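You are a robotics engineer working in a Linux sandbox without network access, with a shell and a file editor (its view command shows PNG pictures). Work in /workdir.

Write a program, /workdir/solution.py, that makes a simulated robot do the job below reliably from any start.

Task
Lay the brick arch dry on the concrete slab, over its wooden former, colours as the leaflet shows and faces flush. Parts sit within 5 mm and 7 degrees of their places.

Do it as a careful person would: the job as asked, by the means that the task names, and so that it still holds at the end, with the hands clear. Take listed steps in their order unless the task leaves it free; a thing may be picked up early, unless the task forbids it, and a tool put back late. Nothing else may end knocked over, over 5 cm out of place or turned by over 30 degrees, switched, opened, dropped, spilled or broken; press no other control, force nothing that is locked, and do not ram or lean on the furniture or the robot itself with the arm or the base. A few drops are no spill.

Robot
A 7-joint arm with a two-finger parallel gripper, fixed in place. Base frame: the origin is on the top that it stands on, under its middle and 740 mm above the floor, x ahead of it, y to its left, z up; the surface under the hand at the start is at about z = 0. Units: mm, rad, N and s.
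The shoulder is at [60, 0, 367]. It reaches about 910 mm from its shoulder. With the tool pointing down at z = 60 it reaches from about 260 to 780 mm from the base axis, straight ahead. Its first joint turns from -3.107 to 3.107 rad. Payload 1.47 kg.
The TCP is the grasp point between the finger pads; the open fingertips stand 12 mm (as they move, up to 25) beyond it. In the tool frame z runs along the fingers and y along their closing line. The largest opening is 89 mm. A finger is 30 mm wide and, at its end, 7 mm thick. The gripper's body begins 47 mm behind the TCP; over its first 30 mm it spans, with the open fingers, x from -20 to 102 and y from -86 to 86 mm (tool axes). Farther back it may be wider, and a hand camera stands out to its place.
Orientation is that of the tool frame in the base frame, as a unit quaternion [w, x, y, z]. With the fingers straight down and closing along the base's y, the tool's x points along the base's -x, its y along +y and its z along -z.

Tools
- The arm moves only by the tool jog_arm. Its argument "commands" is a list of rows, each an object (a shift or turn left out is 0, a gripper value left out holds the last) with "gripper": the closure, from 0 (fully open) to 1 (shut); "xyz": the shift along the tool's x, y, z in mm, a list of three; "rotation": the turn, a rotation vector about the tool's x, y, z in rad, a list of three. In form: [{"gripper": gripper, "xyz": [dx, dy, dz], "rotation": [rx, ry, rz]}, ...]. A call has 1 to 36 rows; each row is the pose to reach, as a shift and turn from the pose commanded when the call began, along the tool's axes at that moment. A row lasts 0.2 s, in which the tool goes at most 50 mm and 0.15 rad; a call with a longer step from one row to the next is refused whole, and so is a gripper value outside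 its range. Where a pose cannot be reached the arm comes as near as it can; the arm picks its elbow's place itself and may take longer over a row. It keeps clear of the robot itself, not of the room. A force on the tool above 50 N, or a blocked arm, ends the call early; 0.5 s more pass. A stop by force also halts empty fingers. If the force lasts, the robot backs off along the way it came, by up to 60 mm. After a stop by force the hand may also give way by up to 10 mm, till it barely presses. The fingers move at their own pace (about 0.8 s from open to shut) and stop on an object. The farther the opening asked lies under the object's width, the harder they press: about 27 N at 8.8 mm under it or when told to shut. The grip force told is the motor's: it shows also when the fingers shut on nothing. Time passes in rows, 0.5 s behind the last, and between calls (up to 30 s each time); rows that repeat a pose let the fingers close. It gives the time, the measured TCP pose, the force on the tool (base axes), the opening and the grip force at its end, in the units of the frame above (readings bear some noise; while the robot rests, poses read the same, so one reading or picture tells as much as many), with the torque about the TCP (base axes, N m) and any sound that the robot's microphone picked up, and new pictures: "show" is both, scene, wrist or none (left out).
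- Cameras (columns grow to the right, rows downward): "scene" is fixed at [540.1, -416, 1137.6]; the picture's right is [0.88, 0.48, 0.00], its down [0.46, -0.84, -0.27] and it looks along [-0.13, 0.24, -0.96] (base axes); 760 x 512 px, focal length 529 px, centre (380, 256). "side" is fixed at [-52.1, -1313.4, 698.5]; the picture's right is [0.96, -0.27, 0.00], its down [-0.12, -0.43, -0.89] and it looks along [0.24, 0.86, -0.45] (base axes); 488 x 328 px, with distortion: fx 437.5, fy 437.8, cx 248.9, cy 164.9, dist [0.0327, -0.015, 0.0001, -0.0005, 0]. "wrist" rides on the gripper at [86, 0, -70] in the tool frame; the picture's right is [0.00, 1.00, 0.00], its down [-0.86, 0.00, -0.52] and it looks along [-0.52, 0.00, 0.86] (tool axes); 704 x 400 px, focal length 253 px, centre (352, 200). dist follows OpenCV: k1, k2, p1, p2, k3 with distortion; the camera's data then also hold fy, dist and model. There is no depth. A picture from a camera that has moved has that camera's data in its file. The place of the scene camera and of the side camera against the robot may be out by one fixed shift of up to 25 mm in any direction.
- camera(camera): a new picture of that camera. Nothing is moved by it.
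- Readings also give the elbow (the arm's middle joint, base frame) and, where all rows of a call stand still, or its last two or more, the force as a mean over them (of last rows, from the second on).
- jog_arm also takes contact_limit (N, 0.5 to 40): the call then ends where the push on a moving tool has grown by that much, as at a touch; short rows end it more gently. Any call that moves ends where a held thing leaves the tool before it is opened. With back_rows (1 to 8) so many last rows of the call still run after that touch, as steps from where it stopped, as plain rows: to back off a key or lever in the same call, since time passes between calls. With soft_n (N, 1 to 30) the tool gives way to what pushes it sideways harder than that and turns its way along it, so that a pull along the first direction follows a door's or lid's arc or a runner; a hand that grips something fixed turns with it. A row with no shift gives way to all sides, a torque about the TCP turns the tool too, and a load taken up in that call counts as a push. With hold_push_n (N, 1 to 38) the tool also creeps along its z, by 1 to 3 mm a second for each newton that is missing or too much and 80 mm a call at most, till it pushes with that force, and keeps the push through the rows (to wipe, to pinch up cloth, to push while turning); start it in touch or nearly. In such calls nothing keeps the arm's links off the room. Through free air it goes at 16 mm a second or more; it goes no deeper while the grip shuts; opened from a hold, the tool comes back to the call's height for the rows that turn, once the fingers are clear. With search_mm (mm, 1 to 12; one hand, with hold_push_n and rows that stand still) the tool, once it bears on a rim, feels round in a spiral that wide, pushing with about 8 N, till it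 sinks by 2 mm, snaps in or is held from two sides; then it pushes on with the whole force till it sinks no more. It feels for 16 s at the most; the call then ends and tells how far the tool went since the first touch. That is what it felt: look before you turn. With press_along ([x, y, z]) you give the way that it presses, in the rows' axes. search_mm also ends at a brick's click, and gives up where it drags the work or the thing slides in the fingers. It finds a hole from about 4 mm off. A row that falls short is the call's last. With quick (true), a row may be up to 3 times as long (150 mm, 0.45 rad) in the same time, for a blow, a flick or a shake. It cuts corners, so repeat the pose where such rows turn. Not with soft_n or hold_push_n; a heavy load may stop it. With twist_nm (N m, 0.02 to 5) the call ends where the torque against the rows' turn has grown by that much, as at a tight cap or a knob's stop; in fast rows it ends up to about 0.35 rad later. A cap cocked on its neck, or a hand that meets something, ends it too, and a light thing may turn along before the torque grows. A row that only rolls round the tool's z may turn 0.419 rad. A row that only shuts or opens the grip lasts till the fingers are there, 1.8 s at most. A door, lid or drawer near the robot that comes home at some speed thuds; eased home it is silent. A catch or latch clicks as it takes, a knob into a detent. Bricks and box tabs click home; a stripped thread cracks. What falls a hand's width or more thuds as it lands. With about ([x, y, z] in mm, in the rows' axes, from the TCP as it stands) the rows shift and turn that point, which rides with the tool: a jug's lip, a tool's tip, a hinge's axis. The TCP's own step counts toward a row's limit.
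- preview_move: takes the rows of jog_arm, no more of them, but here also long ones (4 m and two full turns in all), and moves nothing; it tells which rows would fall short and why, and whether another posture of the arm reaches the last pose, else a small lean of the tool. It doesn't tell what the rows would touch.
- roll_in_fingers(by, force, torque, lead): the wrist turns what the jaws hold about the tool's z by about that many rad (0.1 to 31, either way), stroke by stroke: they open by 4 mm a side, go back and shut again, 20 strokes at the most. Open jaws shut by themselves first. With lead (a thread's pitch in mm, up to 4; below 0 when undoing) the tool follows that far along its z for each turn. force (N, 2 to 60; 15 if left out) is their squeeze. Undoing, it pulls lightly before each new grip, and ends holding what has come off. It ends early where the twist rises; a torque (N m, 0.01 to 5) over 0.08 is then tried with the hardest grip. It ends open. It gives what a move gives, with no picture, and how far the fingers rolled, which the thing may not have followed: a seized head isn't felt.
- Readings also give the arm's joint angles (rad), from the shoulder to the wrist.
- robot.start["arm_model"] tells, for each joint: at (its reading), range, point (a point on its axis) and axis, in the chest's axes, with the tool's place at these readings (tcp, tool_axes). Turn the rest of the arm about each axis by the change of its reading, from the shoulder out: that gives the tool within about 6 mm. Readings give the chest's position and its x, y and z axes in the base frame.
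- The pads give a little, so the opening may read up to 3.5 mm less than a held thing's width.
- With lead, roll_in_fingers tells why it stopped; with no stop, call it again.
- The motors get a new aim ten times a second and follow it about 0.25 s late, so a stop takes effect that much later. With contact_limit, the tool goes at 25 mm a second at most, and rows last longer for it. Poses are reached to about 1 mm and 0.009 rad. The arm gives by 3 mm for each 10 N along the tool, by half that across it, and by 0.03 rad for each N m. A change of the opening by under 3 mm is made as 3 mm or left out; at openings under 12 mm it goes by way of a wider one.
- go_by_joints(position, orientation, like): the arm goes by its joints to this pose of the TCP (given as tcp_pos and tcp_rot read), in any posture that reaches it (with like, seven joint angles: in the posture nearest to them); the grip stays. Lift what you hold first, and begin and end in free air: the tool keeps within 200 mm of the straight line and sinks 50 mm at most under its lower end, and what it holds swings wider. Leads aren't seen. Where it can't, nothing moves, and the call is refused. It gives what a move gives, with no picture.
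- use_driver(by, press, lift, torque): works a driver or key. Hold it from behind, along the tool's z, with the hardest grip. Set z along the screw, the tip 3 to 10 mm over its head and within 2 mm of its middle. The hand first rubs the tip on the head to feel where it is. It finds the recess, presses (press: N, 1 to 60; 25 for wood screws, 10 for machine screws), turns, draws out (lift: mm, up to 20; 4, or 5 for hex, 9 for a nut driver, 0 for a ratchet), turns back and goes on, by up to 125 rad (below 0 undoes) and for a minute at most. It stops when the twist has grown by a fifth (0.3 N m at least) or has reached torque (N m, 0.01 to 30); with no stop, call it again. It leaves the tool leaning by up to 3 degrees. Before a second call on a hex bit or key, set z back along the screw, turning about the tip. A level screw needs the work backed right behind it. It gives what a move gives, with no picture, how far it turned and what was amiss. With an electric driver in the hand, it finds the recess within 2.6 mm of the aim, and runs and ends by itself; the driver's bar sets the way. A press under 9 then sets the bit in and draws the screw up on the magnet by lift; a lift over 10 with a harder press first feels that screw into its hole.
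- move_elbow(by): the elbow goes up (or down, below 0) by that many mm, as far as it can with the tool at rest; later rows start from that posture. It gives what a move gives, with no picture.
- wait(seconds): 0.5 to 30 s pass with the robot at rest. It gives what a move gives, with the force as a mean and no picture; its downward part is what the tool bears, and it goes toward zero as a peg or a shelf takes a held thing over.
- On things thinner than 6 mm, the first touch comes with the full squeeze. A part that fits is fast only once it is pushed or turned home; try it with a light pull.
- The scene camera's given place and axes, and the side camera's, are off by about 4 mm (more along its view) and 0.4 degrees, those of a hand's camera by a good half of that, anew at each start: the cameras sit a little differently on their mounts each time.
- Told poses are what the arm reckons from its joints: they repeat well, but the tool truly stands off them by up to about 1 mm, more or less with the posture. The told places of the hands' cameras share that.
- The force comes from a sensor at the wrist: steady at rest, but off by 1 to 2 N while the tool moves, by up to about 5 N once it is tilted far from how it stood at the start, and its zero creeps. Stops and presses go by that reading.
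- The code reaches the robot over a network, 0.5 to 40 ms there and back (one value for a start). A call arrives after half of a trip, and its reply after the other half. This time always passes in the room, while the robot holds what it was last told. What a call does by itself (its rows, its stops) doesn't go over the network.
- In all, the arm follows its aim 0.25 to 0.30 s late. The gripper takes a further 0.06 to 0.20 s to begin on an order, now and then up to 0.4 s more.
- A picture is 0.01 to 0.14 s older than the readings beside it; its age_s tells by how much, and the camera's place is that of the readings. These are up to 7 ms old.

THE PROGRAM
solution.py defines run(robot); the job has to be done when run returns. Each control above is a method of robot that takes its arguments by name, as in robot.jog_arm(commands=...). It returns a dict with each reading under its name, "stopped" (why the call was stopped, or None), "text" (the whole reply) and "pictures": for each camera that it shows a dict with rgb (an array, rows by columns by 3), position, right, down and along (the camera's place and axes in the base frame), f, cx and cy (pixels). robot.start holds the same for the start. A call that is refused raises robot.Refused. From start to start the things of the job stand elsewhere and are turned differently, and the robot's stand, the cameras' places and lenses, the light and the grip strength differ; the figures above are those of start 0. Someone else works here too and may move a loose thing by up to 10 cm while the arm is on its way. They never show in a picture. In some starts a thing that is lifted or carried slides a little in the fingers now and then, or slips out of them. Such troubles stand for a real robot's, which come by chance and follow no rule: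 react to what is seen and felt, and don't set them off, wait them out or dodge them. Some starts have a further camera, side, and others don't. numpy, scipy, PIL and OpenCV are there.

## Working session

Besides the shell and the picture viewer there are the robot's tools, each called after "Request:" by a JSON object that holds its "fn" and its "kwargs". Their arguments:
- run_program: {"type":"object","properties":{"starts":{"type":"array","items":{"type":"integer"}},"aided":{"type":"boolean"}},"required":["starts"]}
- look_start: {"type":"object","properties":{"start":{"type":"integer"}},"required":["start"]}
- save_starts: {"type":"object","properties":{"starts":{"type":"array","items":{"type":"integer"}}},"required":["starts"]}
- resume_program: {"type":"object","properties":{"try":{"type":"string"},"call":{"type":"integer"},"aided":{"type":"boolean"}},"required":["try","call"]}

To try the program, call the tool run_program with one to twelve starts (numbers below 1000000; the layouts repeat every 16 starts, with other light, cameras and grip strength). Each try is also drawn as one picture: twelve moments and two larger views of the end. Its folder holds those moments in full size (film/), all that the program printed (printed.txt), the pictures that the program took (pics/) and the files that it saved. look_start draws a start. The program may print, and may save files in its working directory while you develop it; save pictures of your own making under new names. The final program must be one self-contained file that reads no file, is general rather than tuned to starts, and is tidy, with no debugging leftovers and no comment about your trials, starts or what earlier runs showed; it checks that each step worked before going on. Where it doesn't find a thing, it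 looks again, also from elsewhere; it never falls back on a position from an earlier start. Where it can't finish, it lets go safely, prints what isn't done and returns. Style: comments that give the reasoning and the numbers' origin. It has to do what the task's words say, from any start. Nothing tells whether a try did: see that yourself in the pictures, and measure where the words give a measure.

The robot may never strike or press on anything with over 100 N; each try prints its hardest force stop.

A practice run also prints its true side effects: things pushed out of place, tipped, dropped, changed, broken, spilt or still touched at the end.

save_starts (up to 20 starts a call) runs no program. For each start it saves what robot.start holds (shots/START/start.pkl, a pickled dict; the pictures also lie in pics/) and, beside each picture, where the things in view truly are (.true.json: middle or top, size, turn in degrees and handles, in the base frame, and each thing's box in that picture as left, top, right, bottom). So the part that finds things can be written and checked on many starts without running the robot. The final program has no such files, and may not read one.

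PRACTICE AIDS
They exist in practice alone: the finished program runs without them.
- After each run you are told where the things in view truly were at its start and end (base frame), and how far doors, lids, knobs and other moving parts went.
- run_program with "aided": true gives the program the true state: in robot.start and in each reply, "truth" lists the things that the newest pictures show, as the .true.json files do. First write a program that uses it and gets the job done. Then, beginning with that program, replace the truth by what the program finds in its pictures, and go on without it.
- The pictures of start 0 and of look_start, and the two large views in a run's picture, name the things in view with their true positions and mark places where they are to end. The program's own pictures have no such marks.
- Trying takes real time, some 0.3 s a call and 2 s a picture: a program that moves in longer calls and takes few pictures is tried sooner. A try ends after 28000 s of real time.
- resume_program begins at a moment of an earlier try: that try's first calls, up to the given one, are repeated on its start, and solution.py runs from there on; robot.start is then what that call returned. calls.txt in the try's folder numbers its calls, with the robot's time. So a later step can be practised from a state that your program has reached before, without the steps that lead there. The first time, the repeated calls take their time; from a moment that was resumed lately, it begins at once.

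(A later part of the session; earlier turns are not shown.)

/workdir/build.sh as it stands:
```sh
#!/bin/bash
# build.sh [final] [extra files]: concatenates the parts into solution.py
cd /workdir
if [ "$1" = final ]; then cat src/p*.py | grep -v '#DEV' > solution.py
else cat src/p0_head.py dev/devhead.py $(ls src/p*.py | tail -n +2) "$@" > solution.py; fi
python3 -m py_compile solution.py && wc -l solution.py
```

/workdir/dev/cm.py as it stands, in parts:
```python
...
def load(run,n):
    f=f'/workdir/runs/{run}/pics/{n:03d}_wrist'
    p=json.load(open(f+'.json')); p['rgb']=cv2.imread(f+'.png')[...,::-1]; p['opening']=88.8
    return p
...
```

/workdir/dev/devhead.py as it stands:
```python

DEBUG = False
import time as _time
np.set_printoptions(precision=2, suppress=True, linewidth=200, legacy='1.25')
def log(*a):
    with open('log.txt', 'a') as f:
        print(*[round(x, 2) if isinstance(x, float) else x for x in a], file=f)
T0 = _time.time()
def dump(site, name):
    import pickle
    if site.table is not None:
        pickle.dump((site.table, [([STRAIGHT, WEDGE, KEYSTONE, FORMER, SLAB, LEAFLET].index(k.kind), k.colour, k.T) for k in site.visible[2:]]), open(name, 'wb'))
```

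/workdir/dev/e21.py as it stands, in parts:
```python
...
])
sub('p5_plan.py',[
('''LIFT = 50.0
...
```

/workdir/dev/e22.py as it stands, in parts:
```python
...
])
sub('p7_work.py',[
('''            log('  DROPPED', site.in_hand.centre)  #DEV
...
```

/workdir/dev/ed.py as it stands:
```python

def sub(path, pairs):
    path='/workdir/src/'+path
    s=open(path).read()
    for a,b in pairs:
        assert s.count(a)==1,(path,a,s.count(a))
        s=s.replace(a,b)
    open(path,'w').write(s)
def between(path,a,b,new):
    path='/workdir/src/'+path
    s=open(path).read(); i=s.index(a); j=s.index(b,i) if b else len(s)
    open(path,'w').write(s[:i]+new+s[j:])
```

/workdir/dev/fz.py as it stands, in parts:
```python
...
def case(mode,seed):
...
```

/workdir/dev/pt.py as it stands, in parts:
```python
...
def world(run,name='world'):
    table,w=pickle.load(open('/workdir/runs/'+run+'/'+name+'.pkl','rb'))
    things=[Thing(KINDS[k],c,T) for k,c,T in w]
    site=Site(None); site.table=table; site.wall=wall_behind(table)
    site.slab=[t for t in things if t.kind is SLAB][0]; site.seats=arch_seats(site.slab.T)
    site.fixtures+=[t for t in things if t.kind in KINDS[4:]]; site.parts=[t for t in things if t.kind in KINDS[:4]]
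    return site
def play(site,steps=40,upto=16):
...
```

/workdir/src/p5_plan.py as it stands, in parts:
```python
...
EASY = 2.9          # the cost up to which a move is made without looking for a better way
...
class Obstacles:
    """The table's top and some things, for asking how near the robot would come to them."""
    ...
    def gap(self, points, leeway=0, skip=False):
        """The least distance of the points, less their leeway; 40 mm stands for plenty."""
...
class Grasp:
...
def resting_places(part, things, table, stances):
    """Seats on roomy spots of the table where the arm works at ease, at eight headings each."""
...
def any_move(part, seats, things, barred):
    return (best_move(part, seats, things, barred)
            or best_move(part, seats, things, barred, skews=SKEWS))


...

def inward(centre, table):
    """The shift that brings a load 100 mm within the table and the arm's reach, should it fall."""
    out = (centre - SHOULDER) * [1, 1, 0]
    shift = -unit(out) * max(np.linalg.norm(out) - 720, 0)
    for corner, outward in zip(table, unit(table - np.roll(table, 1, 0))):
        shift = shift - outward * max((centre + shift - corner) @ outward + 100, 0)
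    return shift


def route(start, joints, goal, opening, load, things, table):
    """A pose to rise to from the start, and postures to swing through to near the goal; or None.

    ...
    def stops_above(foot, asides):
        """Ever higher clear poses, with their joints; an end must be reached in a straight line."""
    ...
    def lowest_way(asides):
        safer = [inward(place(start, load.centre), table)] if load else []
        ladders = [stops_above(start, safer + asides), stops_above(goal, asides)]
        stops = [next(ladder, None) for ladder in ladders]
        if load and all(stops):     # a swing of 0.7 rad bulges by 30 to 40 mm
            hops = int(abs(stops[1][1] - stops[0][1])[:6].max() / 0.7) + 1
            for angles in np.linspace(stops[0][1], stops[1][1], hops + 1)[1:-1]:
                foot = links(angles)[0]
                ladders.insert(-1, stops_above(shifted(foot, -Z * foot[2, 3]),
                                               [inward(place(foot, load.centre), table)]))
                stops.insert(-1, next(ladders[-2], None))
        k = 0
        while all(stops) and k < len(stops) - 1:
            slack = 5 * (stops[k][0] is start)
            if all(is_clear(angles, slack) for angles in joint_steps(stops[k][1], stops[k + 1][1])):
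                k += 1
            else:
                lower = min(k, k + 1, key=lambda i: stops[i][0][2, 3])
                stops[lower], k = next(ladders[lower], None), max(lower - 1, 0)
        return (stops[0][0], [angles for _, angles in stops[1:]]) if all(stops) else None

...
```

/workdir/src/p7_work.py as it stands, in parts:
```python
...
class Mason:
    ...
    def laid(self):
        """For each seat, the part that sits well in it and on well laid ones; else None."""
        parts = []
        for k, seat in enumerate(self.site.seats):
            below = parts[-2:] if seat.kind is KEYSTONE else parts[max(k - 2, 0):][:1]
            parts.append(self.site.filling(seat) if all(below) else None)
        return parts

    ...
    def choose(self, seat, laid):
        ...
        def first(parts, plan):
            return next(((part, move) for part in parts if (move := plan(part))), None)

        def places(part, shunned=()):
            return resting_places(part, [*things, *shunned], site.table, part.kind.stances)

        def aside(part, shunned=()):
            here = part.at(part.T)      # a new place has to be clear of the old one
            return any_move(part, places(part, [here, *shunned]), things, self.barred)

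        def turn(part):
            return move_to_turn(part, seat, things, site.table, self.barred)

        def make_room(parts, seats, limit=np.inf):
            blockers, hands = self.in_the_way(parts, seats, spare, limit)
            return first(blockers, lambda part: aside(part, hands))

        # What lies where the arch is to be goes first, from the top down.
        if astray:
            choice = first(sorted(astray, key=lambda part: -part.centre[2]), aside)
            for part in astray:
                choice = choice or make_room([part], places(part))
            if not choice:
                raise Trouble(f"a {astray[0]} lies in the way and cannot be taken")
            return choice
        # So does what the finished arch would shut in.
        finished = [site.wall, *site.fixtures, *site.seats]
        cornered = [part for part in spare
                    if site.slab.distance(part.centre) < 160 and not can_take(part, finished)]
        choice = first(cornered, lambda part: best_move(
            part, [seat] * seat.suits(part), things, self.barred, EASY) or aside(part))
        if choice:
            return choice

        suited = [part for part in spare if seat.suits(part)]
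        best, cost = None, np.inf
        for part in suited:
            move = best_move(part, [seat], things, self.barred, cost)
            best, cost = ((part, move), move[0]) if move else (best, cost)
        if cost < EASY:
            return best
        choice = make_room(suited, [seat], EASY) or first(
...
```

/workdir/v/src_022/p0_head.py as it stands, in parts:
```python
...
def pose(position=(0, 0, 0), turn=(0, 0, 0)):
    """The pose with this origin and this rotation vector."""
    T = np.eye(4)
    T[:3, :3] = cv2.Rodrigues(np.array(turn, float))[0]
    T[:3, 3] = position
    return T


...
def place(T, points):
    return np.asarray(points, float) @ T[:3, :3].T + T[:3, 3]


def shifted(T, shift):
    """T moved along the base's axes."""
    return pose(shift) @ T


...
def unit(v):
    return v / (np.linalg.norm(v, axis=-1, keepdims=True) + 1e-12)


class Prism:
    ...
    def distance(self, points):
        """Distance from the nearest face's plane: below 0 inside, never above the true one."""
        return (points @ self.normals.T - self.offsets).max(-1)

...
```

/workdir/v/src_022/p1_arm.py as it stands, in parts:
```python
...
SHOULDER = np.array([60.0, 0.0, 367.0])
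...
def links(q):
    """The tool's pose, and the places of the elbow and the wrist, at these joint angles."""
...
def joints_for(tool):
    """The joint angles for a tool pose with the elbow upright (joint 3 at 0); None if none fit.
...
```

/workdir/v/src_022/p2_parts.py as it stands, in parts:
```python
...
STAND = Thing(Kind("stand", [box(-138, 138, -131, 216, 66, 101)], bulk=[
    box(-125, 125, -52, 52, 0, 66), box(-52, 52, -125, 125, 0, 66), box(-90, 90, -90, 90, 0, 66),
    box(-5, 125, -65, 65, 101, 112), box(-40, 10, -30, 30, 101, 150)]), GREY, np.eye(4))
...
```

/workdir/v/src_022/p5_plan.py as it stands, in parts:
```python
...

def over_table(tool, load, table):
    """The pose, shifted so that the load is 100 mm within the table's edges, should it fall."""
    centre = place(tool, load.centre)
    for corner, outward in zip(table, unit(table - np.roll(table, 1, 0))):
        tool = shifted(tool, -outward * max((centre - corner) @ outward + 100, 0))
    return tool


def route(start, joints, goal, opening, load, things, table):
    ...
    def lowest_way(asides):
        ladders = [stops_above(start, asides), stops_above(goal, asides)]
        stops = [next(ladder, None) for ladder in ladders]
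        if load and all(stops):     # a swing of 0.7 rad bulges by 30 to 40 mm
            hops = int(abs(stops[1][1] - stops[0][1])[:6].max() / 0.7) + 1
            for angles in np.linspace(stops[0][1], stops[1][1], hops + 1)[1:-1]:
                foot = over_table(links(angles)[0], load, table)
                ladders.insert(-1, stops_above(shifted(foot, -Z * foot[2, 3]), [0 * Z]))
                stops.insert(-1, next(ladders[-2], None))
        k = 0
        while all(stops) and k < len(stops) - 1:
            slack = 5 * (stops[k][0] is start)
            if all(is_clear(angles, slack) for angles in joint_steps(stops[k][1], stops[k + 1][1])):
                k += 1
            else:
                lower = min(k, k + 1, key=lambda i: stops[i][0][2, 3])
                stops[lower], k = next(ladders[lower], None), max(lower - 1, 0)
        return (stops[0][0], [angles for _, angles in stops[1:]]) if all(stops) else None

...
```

```bash
cd /workdir/dev; cp ../v/src_022/*.py ../src/; cat > e23.py <<'EOF'
from ed import *
sub('p5_plan.py',[
('''def over_table(tool, load, table):
    """The pose, shifted so that the load is 100 mm within the table's edges, should it fall."""
    centre = place(tool, load.centre)
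    for corner, outward in zip(table, unit(table - np.roll(table, 1, 0))):
        tool = shifted(tool, -outward * max((centre - corner) @ outward + 100, 0))
    return tool
''','''def inward(centre, table):
    """The shift that brings a load 100 mm within the table and the arm's reach, should it fall.

    With the hand leaning, the arm reaches a brick up to some 820 mm out from its shoulder.
    """
    out = (centre - SHOULDER) * [1, 1, 0]
    shift = -unit(out) * max(np.linalg.norm(out) - 720, 0)
    for corner, outward in zip(table, unit(table - np.roll(table, 1, 0))):
        shift = shift - outward * max((centre + shift - corner) @ outward + 100, 0)
    return shift
'''),
('''        ladders = [stops_above(start, asides), stops_above(goal, asides)]
''','''        safer = [inward(place(start, load.centre), table)] if load else []
        ladders = [stops_above(start, safer + asides), stops_above(goal, asides)]
'''),
('''                foot = over_table(links(angles)[0], load, table)
                ladders.insert(-1, stops_above(shifted(foot, -Z * foot[2, 3]), [0 * Z]))
''','''                foot = shifted(links(angles)[0], -Z * links(angles)[0][2, 3])
                ladders.insert(-1, stops_above(foot, [inward(place(foot, load.centre), table)]))
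'''),
])
EOF
python3 e23.py; cd ..; ./build.sh; cd dev; cat > t17.py <<'EOF'
# go_over's re-planning loop with a load: how many rises, and where to
from pt import *
import pt
RUNS=['012_start%d'%k for k in range(6)]+['013_start%d'%k for k in range(6,16)]
orig=solution.route; st=[]
def spy(start,joints,goal,opening,load,things,table):
    way=orig(start,joints,goal,opening,load,things,table)
    if load and way:
        at=start; hops=[]
        for n in range(12):
            w=orig(at,joints_for(at),goal,opening,load,things,table)
            if not w or w[0] is at: break
            hops.append((w[0]-at)[:3,3].round().astype(int).tolist()); at=w[0]
        st.append((len(hops),np.linalg.norm(inward(place(start,load.centre),table))>5,np.linalg.norm(inward(place(at,load.centre),table))>6))
        if len(hops)>1 or not w: print('   ',str(load),start[:3,3].round(),hops,bool(w))
    return way
pt.route=spy
for run in RUNS[int(sys.argv[1])::2]:
    out=play(world(run)); print(run,len(out),[o for o in out if 'NOROUTE' in o or 'TROUBLE' in o],'outside at lift/after rise',np.array(st)[:,1:].sum(0),flush=True); st.clear()
EOF
export OMP_NUM_THREADS=1; (python3 t17.py 0 > ../v/a0.txt &  python3 t17.py 1 > ../v/a1.txt; wait); cat ../v/a0.txt ../v/a1.txt
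```

```text
2252 solution.py
012_start0 16 [] outside at lift/after rise [4 0]
012_start2 17 [] outside at lift/after rise [4 0]
012_start4 18 [] outside at lift/after rise [5 0]
013_start6 16 [] outside at lift/after rise [1 0]
013_start8 19 [] outside at lift/after rise [4 0]
013_start10 17 [] outside at lift/after rise [5 0]
013_start12 17 [] outside at lift/after rise [5 0]
    red wedge brick [134. 342. 102.] [[0, 0, 75], [0, 0, 150]] True
013_start14 18 [] outside at lift/after rise [6 0]
012_start1 16 [] outside at lift/after rise [4 0]
012_start3 18 [] outside at lift/after rise [5 0]
012_start5 18 [] outside at lift/after rise [7 0]
013_start7 20 [] outside at lift/after rise [3 0]
013_start9 16 [] outside at lift/after rise [3 0]
013_start11 17 [] outside at lift/after rise [4 0]
013_start13 18 [] outside at lift/after rise [6 0]
013_start15 17 [] outside at lift/after rise [4 0]
```

```bash
cd /workdir/dev; export OMP_NUM_THREADS=1; (timeout 500 python3 fz.py move 100 48 > ../v/a0.txt &  timeout 500 python3 fz.py drop 100 48 > ../v/a1.txt; wait); cat ../v/a0.txt ../v/a1.txt; cd ..; ./build.sh final; awk 'length>100' solution.py; python3 dev/unused.py; cp solution.py v/final_023.py
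```

```text
104 beige wedge brick [162. 110.  21.] up[-1.   0.   0.2] 1 TROUBLE 11 there is no way to bring a beige wedge brick 17s 17
move bad 1 of 48
104 beige wedge brick [208.  17.  21.] up[-1.   0.   0.2] 1 TROUBLE 11 there is no way to bring a beige wedge brick 18s 18
drop bad 1 of 48
2207 solution.py
unused def run
```

```bash
cd /workdir/dev; cp -r ../src ../v/src_023; cat > e24.py <<'EOF'
from ed import *
sub('p7_work.py',[
('''        # What lies where the arch is to be goes first, from the top down.
''','''        def take_down(part):
            bricks = [brick for brick in laid[1:] if brick]
            bare = [thing for thing in things if thing not in spare + bricks]
            if (not bricks or any_move(part, places(part), bare + bricks, ())
                    or not any_move(part, places(part), bare, ())):
                return None
            along = site.slab.T[:3, 0]
            near = [b for b in bricks if np.prod([(t.centre - site.slab.centre) @ along
                                                  for t in (b, part)]) > 0]
            return first((near or bricks)[-1:], aside)

        # What lies where the arch is to be goes first, from the top down.
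'''),
('''        # So does what the finished arch would shut in.
''','''        # So does what the finished arch would shut in; if it is shut in already, bricks come down.
'''),
('''things, self.barred, EASY) or aside(part))
''','''things, self.barred, EASY) or aside(part))
        for part in cornered:
            choice = choice or make_room([part], places(part)) or take_down(part)
''')])
EOF
python3 e24.py; cd ..; ./build.sh; cd dev; cat > t18.py <<'EOF'
from fz import *
for mode in sys.argv[1:2]:
    for seed in map(int,sys.argv[2:]):
        s,k,p=case(mode,seed); t0=time.time(); print(mode,seed,k,' | '.join(play(s,30,k+1)),round(time.time()-t0),flush=True)
EOF
export OMP_NUM_THREADS=1; ( (timeout 280 python3 t18.py move 104; python3 t17.py 0) > ../v/a0.txt &  (timeout 280 python3 t18.py drop 104; python3 t17.py 1) > ../v/a1.txt; wait); cat ../v/a0.txt ../v/a1.txt | cut -c1-600
```

```text
2265 solution.py
move 104 11 TROUBLE 11 there is no way to bring a beige wedge brick 29s 29
012_start0 16 [] outside at lift/after rise [4 0]
012_start2 17 [] outside at lift/after rise [4 0]
012_start4 18 [] outside at lift/after rise [5 0]
013_start6 16 [] outside at lift/after rise [1 0]
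013_start8 19 [] outside at lift/after rise [4 0]
013_start10 17 [] outside at lift/after rise [5 0]
013_start12 17 [] outside at lift/after rise [5 0]
    red wedge brick [134. 342. 102.] [[0, 0, 75], [0, 0, 150]] True
013_start14 18 [] outside at lift/after rise [6 0]
drop 104 11 11 ASIDE[306 104 172]:0.4 14s | 10 ASIDE[306  90 132]:0.4 13s | 8 ASIDE[306  89  96]:0.8 10s | 6 ASIDE[208  17  21]:1.1 | 6:0.8 | 8:0.3 | 10:0.4 | 11:0.8 40
012_start1 16 [] outside at lift/after rise [4 0]
012_start3 18 [] outside at lift/after rise [5 0]
012_start5 18 [] outside at lift/after rise [7 0]
013_start7 20 [] outside at lift/after rise [3 0]
013_start9 16 [] outside at lift/after rise [3 0]
013_start11 17 [] outside at lift/after rise [4 0]
013_start13 18 [] outside at lift/after rise [6 0]
013_start15 17 [] outside at lift/after rise [4 0]
```

```bash
cd /workdir/dev; cat > t19.py <<'EOF'
from fz import *
s,k,p=case('move',104); fixed=[s.wall,*s.fixtures]
print(bool(any_move(p,resting_places(p,s.obstacles,s.table,p.kind.stances),fixed,())))
EOF
python3 t19.py; cat > t20.py <<'EOF'
# a brick lands anywhere on the robot's side of the arch, or round its ends
from fz import *
def case2(seed):
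    s,k,p=case('move',seed); rng=np.random.default_rng(seed+7777)
    o=Obstacles([t for t in s.obstacles if t is not p],table=False); sg=np.sign(s.slab.T[:3,1]@(SHOULDER-s.slab.centre))
    for _ in range(2000):
        xy=place(s.slab.T,[rng.uniform(-260,260),sg*rng.uniform(60,190),0])[:2]; st=p.kind.stances
        T=pose([*xy,0],Z*rng.uniform(0,7))@st[rng.integers(len(st))]; pts=place(T,p.kind.skin)
        if o.gap(pts)>3 and STAND.distance(place(T,p.kind.centre)*[1,1,0]+80*Z)>0: break
    p.T=T; return s,k,p
if __name__=='__main__':
  for seed in range(int(sys.argv[1]),int(sys.argv[2])):
    s,k,p=case2(seed)
    if k<3: continue
    d=f'{p} {p.centre.round()} up{p.T[2,:3].round(1)}'; t0=time.time(); out=play(s,30,k+1)
    print(seed,k,d,len(out),out[-1][:50] if 'TROUBLE' in out[-1] else '',round(time.time()-t0),flush=True)
EOF
export OMP_NUM_THREADS=1; (timeout 540 python3 t20.py 0 40 > ../v/a0.txt &  timeout 540 python3 t20.py 40 80 > ../v/a1.txt; wait); cat ../v/a0.txt ../v/a1.txt | wc -l; cat ../v/a0.txt ../v/a1.txt | awk '/TROUBLE/ || $(NF-1)>3' | cut -c1-150
```

```text
True
62
1 7 beige wedge brick [214. -21.  36.] up[-0.  0.  1.] 1 TROUBLE 7 there is no way to bring a beige wedge b 32
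7 15 grey keystone [208. 109.  47.] up[-0.  0.  1.] 15  121
9 6 red straight brick [175.  60.  25.] up[ 0. -1.  0.] 1 TROUBLE 6 there is no way to bring a red straight  34
12 9 red wedge brick [176.  11.  21.] up[-1.   0.   0.2] 1 TROUBLE 9 there is no way to bring a red wedge bri 24
17 11 beige wedge brick [198. 124.  36.] up[-0.  0.  1.] 1 TROUBLE 11 there is no way to bring a beige wedge  39
18 14 red wedge brick [189.  58.  21.] up[-1.   0.   0.2] 1 TROUBLE 14 there is no way to bring a red wedge br 25
22 12 beige wedge brick [192.  -5.  30.] up[-0.  0. -1.] 1 TROUBLE 12 there is no way to bring a beige wedge  27
25 8 beige wedge brick [186.  91.  21.] up[-1.   0.   0.2] 1 TROUBLE 8 there is no way to bring a beige wedge b 26
28 10 red wedge brick [178. 127.  30.] up[-0.  0. -1.] 1 TROUBLE 10 there is no way to bring a red wedge br 30
32 14 red wedge brick [171.  -1.  30.] up[-0.  0. -1.] 1 TROUBLE 14 there is no way to bring a red wedge br 27
33 14 red wedge brick [179.  55.  30.] up[-0.  0. -1.] 1 TROUBLE 14 there is no way to bring a red wedge br 29
40 8 beige wedge brick [186. 106.  36.] up[-0.  0.  1.] 6  36
44 10 red wedge brick [193. -13.  30.] up[-0.  0. -1.] 1 TROUBLE 10 there is no way to bring a red wedge br 25
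50 12 beige wedge brick [145. 204.  21.] up[-1.   0.   0.2] 1 TROUBLE 12 there is no way to bring a beige wedge  21
54 4 beige straight brick [199.  40.  25.] up[ 0. -1.  0.] 1 TROUBLE 4 there is no way to bring a beige straigh 33
56 5 red straight brick [201. 180.  15.] up[-0.  0.  1.] 2 TROUBLE 5 there is no way to bring a red straight  45
64 8 beige wedge brick [ 144. -105.   21.] up[-1.   0.   0.2] 1 TROUBLE 8 there is no way to bring a beige wedge b 22
70 10 red wedge brick [188. 127.  36.] up[-0.  0.  1.] 1 TROUBLE 10 there is no way to bring a red wedge br 38
71 15 grey keystone [214.  92.  47.] up[-0.  0.  1.] 14  122
72 15 grey keystone [169. 345.  37.] up[-0.  0. -1.] 4  15
74 3 beige straight brick [199. -80.  15.] up[-0.  0.  1.] 1 TROUBLE 3 there is no way to bring a beige straigh 33
76 9 red wedge brick [177. 130.  36.] up[-0.  0.  1.] 1 TROUBLE 9 there is no way to bring a red wedge bri 40
78 11 beige wedge brick [182.  22.  21.] up[-1.   0.   0.2] 6  22
```

```bash
cd /workdir; ls; ls v | tail -30; wc -l src/*.py solution.py; cat build.sh
```

```text
__pycache__
build.sh
dev
pics
runs
shots
solution.py
src
start0
truth.py
v
moves_013_start6.pkl
moves_013_start7.pkl
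moves_013_start8.pkl
moves_013_start9.pkl
o1.txt
o2.txt
pt1.txt
pt2.txt
sc0.png
sc1.png
sc2.png
sc3.png
solution_014.py
solution_015.py
solution_017.py
solution_019.py
solution_021.py
solution_e12.py
solution_e15.py
solution_e18.py
src_022
src_023
t12a.txt
t12b.txt
t14_0.npy
t14_1.npy
world4.pkl
world8.pkl
wr0.png
wr1.png
   117 src/p0_head.py
    67 src/p1_arm.py
   208 src/p2_parts.py
   536 src/p3_vision.py
   120 src/p4_motion.py
   398 src/p5_plan.py
   414 src/p6_site.py
   393 src/p7_work.py
  2265 solution.py
  4518 total
#!/bin/bash
# build.sh [final] [extra files]: concatenates the parts into solution.py
cd /workdir
if [ "$1" = final ]; then cat src/p*.py | grep -v '#DEV' > solution.py
else cat src/p0_head.py dev/devhead.py $(ls src/p*.py | tail -n +2) "$@" > solution.py; fi
python3 -m py_compile solution.py && wc -l solution.py
```

```bash
cd /workdir; cat src/p7_work.py
```

```text
# ---------------------------------------------------------------------------------------------
# Building
# ---------------------------------------------------------------------------------------------

class Mason:
    """Brings the parts to their seats one by one, and puts right what goes wrong on the way.

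    In motion the force reads 1 to 2 N off, so 4 N is the lightest touch that can be felt for at a
    crawl, and 6 to 8 N at the 25 mm/s of a guarded move. Opening by 14 mm frees both pads.
    """

    def __init__(self, arm, site):
        self.arm, self.site = arm, site
        self.barred = []        # poses of the tool at which a grasp has just failed
        self.shunned = []       # places on the table where the held part could not be set down
        self.width = 0.0        # of what is held

    def laid(self):
        """For each seat, the part that sits well in it and on well laid ones; else None."""
        parts = []
        for k, seat in enumerate(self.site.seats):
            below = parts[-2:] if seat.kind is KEYSTONE else parts[max(k - 2, 0):][:1]
            parts.append(self.site.filling(seat) if all(below) else None)
        return parts

    def build(self):
        """Do whatever is most pressing, till a last look all round shows the arch whole."""
        site = self.site
        searches, lost, checked = 0, 0, False
        for _ in range(110):        # some 20 moves lay the arch; the rest is for mishaps
            if _time.time() > T0 + 2600: raise Trouble('DEV time limit')  #DEV
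            laid = self.laid()
            seat = None if all(laid) else site.seats[laid.index(None)]
            lacking = seat and not any(seat.suits(p) and p not in laid for p in site.parts)
            if site.held:
                self.unload()
            elif site.arch_in_doubt or not (seat or checked):
                self.arm.set_opening(FULL_OPENING)
                site.inspect_arch()
                checked = True
            elif not seat:
                return
            elif len(site.missing()) > lost or lacking:
                searches = searches + 1 if len(site.missing()) <= lost else 0
                if searches > 2:
                    raise Trouble(f"a {seat} is nowhere to be seen")
                self.arm.set_opening(FULL_OPENING)
                site.recover(self.arm.tool[:3, 3], searches * 10 * DEG)
                lost = len(site.missing())
            else:
                checked, lost = False, len(site.missing())
                self.work_toward(seat, laid)
        raise Trouble("too many attempts have failed")

    def work_toward(self, seat, laid):
        """Make one move. When no other is left, the grasps that have failed get another chance."""
        try:
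            part, (_, grasp, goal) = self.choose(seat, laid)
        except Trouble:
            if not self.barred:
                raise
            return self.barred.clear()
        log('MOVE', sum(map(bool, self.laid())), str(part), part.centre, '->', goal.centre, 'cost', _, 'w', grasp.width, 'lean', round(np.arccos(-.99999 * (part.T @ grasp.T)[2, 2]) / DEG), round(np.arccos(-.99999 * (goal.T @ grasp.T)[2, 2]) / DEG), 'real', _time.time() % 10000)  #DEV
        dump(self.site, f'state{self.arm.time:.0f}.pkl')  #DEV
        if self.has_way(part, grasp, goal) and self.pick(part, grasp) and self.put(goal):
            self.barred.clear()

    def choose(self, seat, laid):
        """The next part to move, with its grasp and where it goes."""
        site = self.site
        things = site.obstacles
        spare = [part for part in site.parts if part not in laid]
        empty = [s for s, part in zip(site.seats, laid) if not part]
        astray = [part for part in spare
                  if min(s.distance(place(part.T, part.kind.skin)).min() for s in empty) < 4]

        def first(parts, plan):
            return next(((part, move) for part in parts if (move := plan(part))), None)

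        def places(part, shunned=()):
            return resting_places(part, [*things, *shunned], site.table, part.kind.stances)

        def aside(part, shunned=()):
            here = part.at(part.T)      # a new place has to be clear of the old one
            return any_move(part, places(part, [here, *shunned]), things, self.barred)

        def turn(part):
            return move_to_turn(part, seat, things, site.table, self.barred)

        def make_room(parts, seats, limit=np.inf):
            blockers, hands = self.in_the_way(parts, seats, spare, limit)
            return first(blockers, lambda part: aside(part, hands))

        def take_down(part):
            bricks = [brick for brick in laid[1:] if brick]
            bare = [thing for thing in things if thing not in spare + bricks]
            if (not bricks or any_move(part, places(part), bare + bricks, ())
                    or not any_move(part, places(part), bare, ())):
                return None
            along = site.slab.T[:3, 0]
            near = [b for b in bricks if np.prod([(t.centre - site.slab.centre) @ along
                                                  for t in (b, part)]) > 0]
            return first((near or bricks)[-1:], aside)

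        # What lies where the arch is to be goes first, from the top down.
        if astray:
            choice = first(sorted(astray, key=lambda part: -part.centre[2]), aside)
            for part in astray:
                choice = choice or make_room([part], places(part))
            if not choice:
                raise Trouble(f"a {astray[0]} lies in the way and cannot be taken")
            return choice
        # So does what the finished arch would shut in; if it is shut in already, bricks come down.
        finished = [site.wall, *site.fixtures, *site.seats]
        cornered = [part for part in spare
                    if site.slab.distance(part.centre) < 160 and not can_take(part, finished)]
        choice = first(cornered, lambda part: best_move(
            part, [seat] * seat.suits(part), things, self.barred, EASY) or aside(part))
        for part in cornered:
            choice = choice or make_room([part], places(part)) or take_down(part)
        if choice:
            return choice

        suited = [part for part in spare if seat.suits(part)]
        best, cost = None, np.inf
        for part in suited:
            move = best_move(part, [seat], things, self.barred, cost)
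            best, cost = ((part, move), move[0]) if move else (best, cost)
        if cost < EASY:
            return best
        choice = make_room(suited, [seat], EASY) or first(
            suited, lambda part: move_to_regrip(part, seat, things, site.table, self.barred))
        if choice and choice[1][0] + 0.3 < cost:
            return choice
        choice = best or make_room(suited, [seat])
        for part in suited:
            choice = (choice or make_room([part], places(part)) or first([part], turn)
                      or first([part], aside))
        if not choice:
            raise Trouble(f"there is no way to bring a {seat}")
        return choice

    def in_the_way(self, parts, seats, spare, limit):
        """The loose parts that keep one of these parts from being taken to one of the seats.

        With them come the shapes of the hand that need the room.
        """
        fixed = [thing for thing in self.site.obstacles if thing not in spare]
        for part in parts:
            move = best_move(part, seats, fixed, self.barred, limit)
            if move:
                _, grasp, end = move

                def hinders(other):
                    it = Obstacles([other], table=False)
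                    return min(*pick_gap(part, grasp, way_off(part), it, it),
                               *put_gap(end, inverse(grasp.T), grasp.width, it)) < 5

                return ([other for other in spare if other is not part and hinders(other)],
                        [hand_at(T, grasp.opening) for T in (grasp.on(part), end.T @ grasp.T)])
        return [], []

    def has_way(self, part, grasp, seat):
        """Whether there is a way to carry the part from where it is to its seat."""
        lifted, offer = shifted(grasp.on(part), way_off(part)[-1]), offered(seat) @ grasp.T
        rest = [thing for thing in self.site.obstacles if thing is not part]
        load = part.at(inverse(grasp.T))
        if route(lifted, None, offer, grasp.width, load, rest, self.site.table):
            return True
        log('  no way')  #DEV
        self.barred.append(grasp.on(part))
        return False

    def pick(self, part, grasp):
        """Look at the part from just above, grip it and lift it; False if it is not held."""
        arm, site = self.arm, self.site
        arm.set_opening(grasp.opening)
        tool = grasp.on(part)
        self.barred.append(tool)        # till the move has succeeded
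        if not site.go_to(tool @ pose(-Z * HOVER), [tool, shifted(tool, way_off(part)[-1])]):
            return self.back_away()
        site.remeasure(part, site.look())
        rest = [thing for thing in site.obstacles if thing is not part]
        gaps = pick_gap(part, grasp, way_off(part), Obstacles(rest), Obstacles([*rest, part]))
        if part not in site.parts or least(gaps, 1.5) < 0:
            return False
        tool = grasp.on(part)
        if not (arm.line(tool @ pose(-Z * (HOVER - 15))) and arm.line(tool, contact_limit=8)):
            return self.back_away()
        arm.grip(grasp.width - 14)      # 9 mm under the width gives the full squeeze
        if grasp.skew: log('  SKEW', grasp.skew / DEG, grasp.width, arm.opening)  #DEV
        # The opening may read up to 3.5 mm under the width.
        if not -5 < arm.opening - grasp.width < 3 + SKEW_WIDENING * abs(grasp.skew):
            arm.grip(grasp.opening)
            return self.back_away()
        self.barred.pop()
        site.parts.remove(part)
        if site.on_slab(part):
            print(f"The {part} is taken off the slab.")
            site.arch_in_doubt = True       # what lay under it may have shifted too
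        site.held = part.at(inverse(arm.tool) @ grasp.squared(part, arm.opening))
        self.width, self.shunned = arm.opening, []
        for shift in way_off(part):
            if not arm.line(shifted(tool, shift), 15):
                break
        return self.still_holding()

    def back_away(self):
        """Something was not where it was thought to be: get clear and look again."""
        log('  MISHAP', self.arm.stopped)  #DEV
        print("A grasp has come to nothing.")
        self.site.arch_in_doubt |= self.site.floor(self.arm.tool[None, :3, 3])[0] > 0
        self.site.withdraw()
        self.site.update(self.site.look())
        return False

    def still_holding(self):
        """When the part has slipped out, the fingers close to the opening that was asked for."""
        site = self.site
        if "left" in (self.arm.stopped or "") or "held" in (self.arm.stopped or ""):
            self.arm.follow([self.arm.aim])
        if site.held and self.arm.opening < self.arm.wanted + 5:
            log('  DROPPED', site.in_hand.centre)  #DEV
            print(f"The {site.held} has slipped out of the fingers.")
            site.arch_in_doubt |= site.slab.distance(site.in_hand.centre * [1, 1, 0]) < 120
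            site.held = None
            site.withdraw()
        return site.held is not None

    def put(self, seat):
        """Set the held part down in a seat and let go; False if that did not come about."""
        arm, site = self.arm, self.site
        in_arch = site.on_slab(seat)
        for _ in range(5):
            offer, end = (T @ inverse(site.held.T) for T in (offered(seat), seat.T))
            arrived = site.go_over(offer, [end, end @ pose(-Z * HOVER)])
            if not (self.still_holding() and arrived):
                return False
            view = site.look()
            known = site.measure_held(view)
            site.update(view)
            free = Obstacles(site.parts).gap(place(seat.T, seat.kind.skin)) > -3.5
            room = least(put_gap(seat, site.held.T, self.width, Obstacles(site.obstacles)), 1)
            if not (free and room > 0) or in_arch and (site.arch_in_doubt or not known):
                log('  cannot put', known, free, room)  #DEV
                return False
            if np.greater(apart(end, seat.T @ inverse(site.held.T)), (6, 5 * DEG)).any():
                continue        # it has slid so far that the way down is another
            outcome = self.lower(seat) if in_arch else self.set_down(seat)
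            log('  outcome', outcome)  #DEV
            if outcome == "seated":
                self.let_go(in_arch)
                return True
            if outcome == "dropped":
                return False
            if in_arch and outcome == "blocked":
                print(f"The {site.held} has touched something short of its seat.")
                site.arch_in_doubt = True
            arm.line(shifted(arm.aim, OFFER * seat.way_out), 10, contact_limit=15)
            if not self.still_holding() or outcome == "blocked":
                return False
        return False

    def lower(self, seat):
        """Bring the held part into its seat, by sight and then by feel; says how that ended."""
        arm, site = self.arm, self.site
        drift = np.eye(4)

        def tool_at(gap):
            return shifted(drift @ seat.T, gap * seat.way_out) @ inverse(site.held.T)

        for gap in (OFFER, 6):
            arrived = arm.line(tool_at(gap), contact_limit=6)
            if not self.still_holding():
                return "dropped"
            if not arrived:
                break
            view, free_force = site.look(), arm.force
            if site.has_slid(view):
                return "slid"
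            drift = site.drift(view)
        if not arrived and gap == OFFER:
            return "blocked"
        # The last of the way at 5 mm/s, for the arm stops a quarter of a second late. A part that
        # touches early is riding on a neighbour, and is eased the way that it is pushed. On the
        # flat rims of its sockets the former feels no such push, so it is tried to either side.
        for aside in (3, -6, 9, -12, 0):
            if apart(arm.tool, tool_at(0))[0] > 3.5:
                arm.line(tool_at(2.5), 2, contact_limit=4)
            if not arm.stopped or apart(arm.tool, tool_at(0))[0] < 3.5:
                arm.line(tool_at(0), 1, contact_limit=4)
            if not self.still_holding():
                return "dropped"
            log('  at', place(inverse(site.slab.T), site.in_hand.centre) - place(inverse(site.slab.T), seat.centre), site.in_hand.error_to(seat.T)[1] / DEG, 'F', arm.force - free_force)  #DEV
            short = apart(arm.tool, tool_at(0))[0]
            if short < 2.8:     # as much as the seat and the pose in the fingers may be off
                return "seated"
            push = np.cross(seat.way_out, np.cross(arm.force - free_force, seat.way_out))
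            ease = 0.7 * unit(push) * (np.linalg.norm(push) > 0.5)
            if seat.kind is FORMER and short > 15:
                ease = ease + aside * seat.T[:3, 0]
            drift = shifted(drift, ease)
            freed = shifted(arm.aim, 3 * seat.way_out)
            arm.follow([freed, shifted(freed, ease)])
            if site.has_slid(site.look()):
                return "slid"
        return "blocked"

    def set_down(self, seat):
        """Lower the held part by feel till it rests on the table; says how that ended.

        However it may sit in the fingers, it touches less than 45 mm before it should.
        """
        arm, site = self.arm, self.site
        end = seat.T @ inverse(site.held.T)
        spare = min(Obstacles(site.obstacles).hand_gap(end, self.width) - 1, 25)
        if all(arm.line(shifted(end, gap * Z), contact_limit=6) for gap in (OFFER, 8)):
            arm.line(shifted(end, -spare * Z), 2, contact_limit=4)
        touched, short = arm.stopped, arm.tool[2, 3] - end[2, 3]
        if not self.still_holding():
            return "dropped"
        log('  set down', short, arm.force, bool(touched))  #DEV
        return "seated" if short < (45 if touched else 3) else "blocked"

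    def let_go(self, on_arch):
        """Open, back away and see how the part has come to rest."""
        arm, site = self.arm, self.site
        part, site.held = site.in_hand, None
        site.parts.append(part)
        arm.grip(self.width + 14)
        arm.line(arm.aim @ pose(-Z * HOVER), 20)
        view = site.look()
        site.remeasure(part, view)
        if on_arch:
            part.T = inverse(site.drift(view)) @ part.T
            site.arch_in_doubt |= part not in self.laid()
            site.queried.clear()
        log('  LAID', [(k, place(inverse(site.slab.T), part.centre) - place(inverse(site.slab.T), s.centre), round(part.error_to(s.T)[1] / DEG, 1)) for k, s in enumerate(site.seats) if part.error_to(s.T)[0] < 15])  #DEV

    def unload(self):
        """Set a part that could not be laid down on a free spot of the table."""
        site = self.site
        if Obstacles(site.obstacles).gap(place(site.in_hand.T, site.held.kind.skin)) < 30:
            site.withdraw()
        if not self.still_holding():
            return
        site.measure_held(site.look())
        others, held = Obstacles(site.obstacles), site.held
        places = [Seat(s.kind, s.colour, s.T @ S, Z) for S in held.kind.symmetries
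                  for s in resting_places(site.in_hand, site.obstacles + self.shunned, site.table,
                                          held.kind.stances)]
        for seat in sorted(places, key=lambda seat: (seat.T @ inverse(held.T))[2, 2]):
            if least(put_gap(seat, held.T, self.width, others)) > 0:
                self.shunned.append(seat)
                self.put(seat)
                return
        raise Trouble(f"there is no place to set the {held} down")

    def give_up(self):
        """Leave nothing in the fingers and the hand clear of the work."""
        arm, site = self.arm, self.site
        with contextlib.suppress(Trouble):
            for _ in range(3):
                if site.held:
                    self.unload()
        if site.held:       # straight down till it rests on something
            arm.line(shifted(arm.aim, -Z * arm.aim[2, 3]), contact_limit=5)
            arm.grip(self.width + 14)
            site.held = None
        if site.wall and Obstacles(site.obstacles).hand_gap(arm.aim, arm.opening) < 40:
            site.withdraw()


def run(robot):
    arm = Arm(robot)
    site = Site(arm)
    mason = Mason(arm, site)
    log('start', _time.time() % 10000)  #DEV
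    try:
        site.survey()
        dump(site, 'world.pkl')  #DEV
        mason.build()
        print("The arch is laid.")
    except (Trouble, robot.Refused) as why:
        dump(site, 'last.pkl')  #DEV
        print(f"Stopped: {why}.")
        with contextlib.suppress(robot.Refused):
            mason.give_up()
        left = [str(seat) for seat, part in zip(site.seats, mason.laid()) if not part]
        print("Not laid:", ", ".join(left) or "nothing, but the last check was not made")
    log('end', _time.time() % 10000, _time.process_time())  #DEV
```

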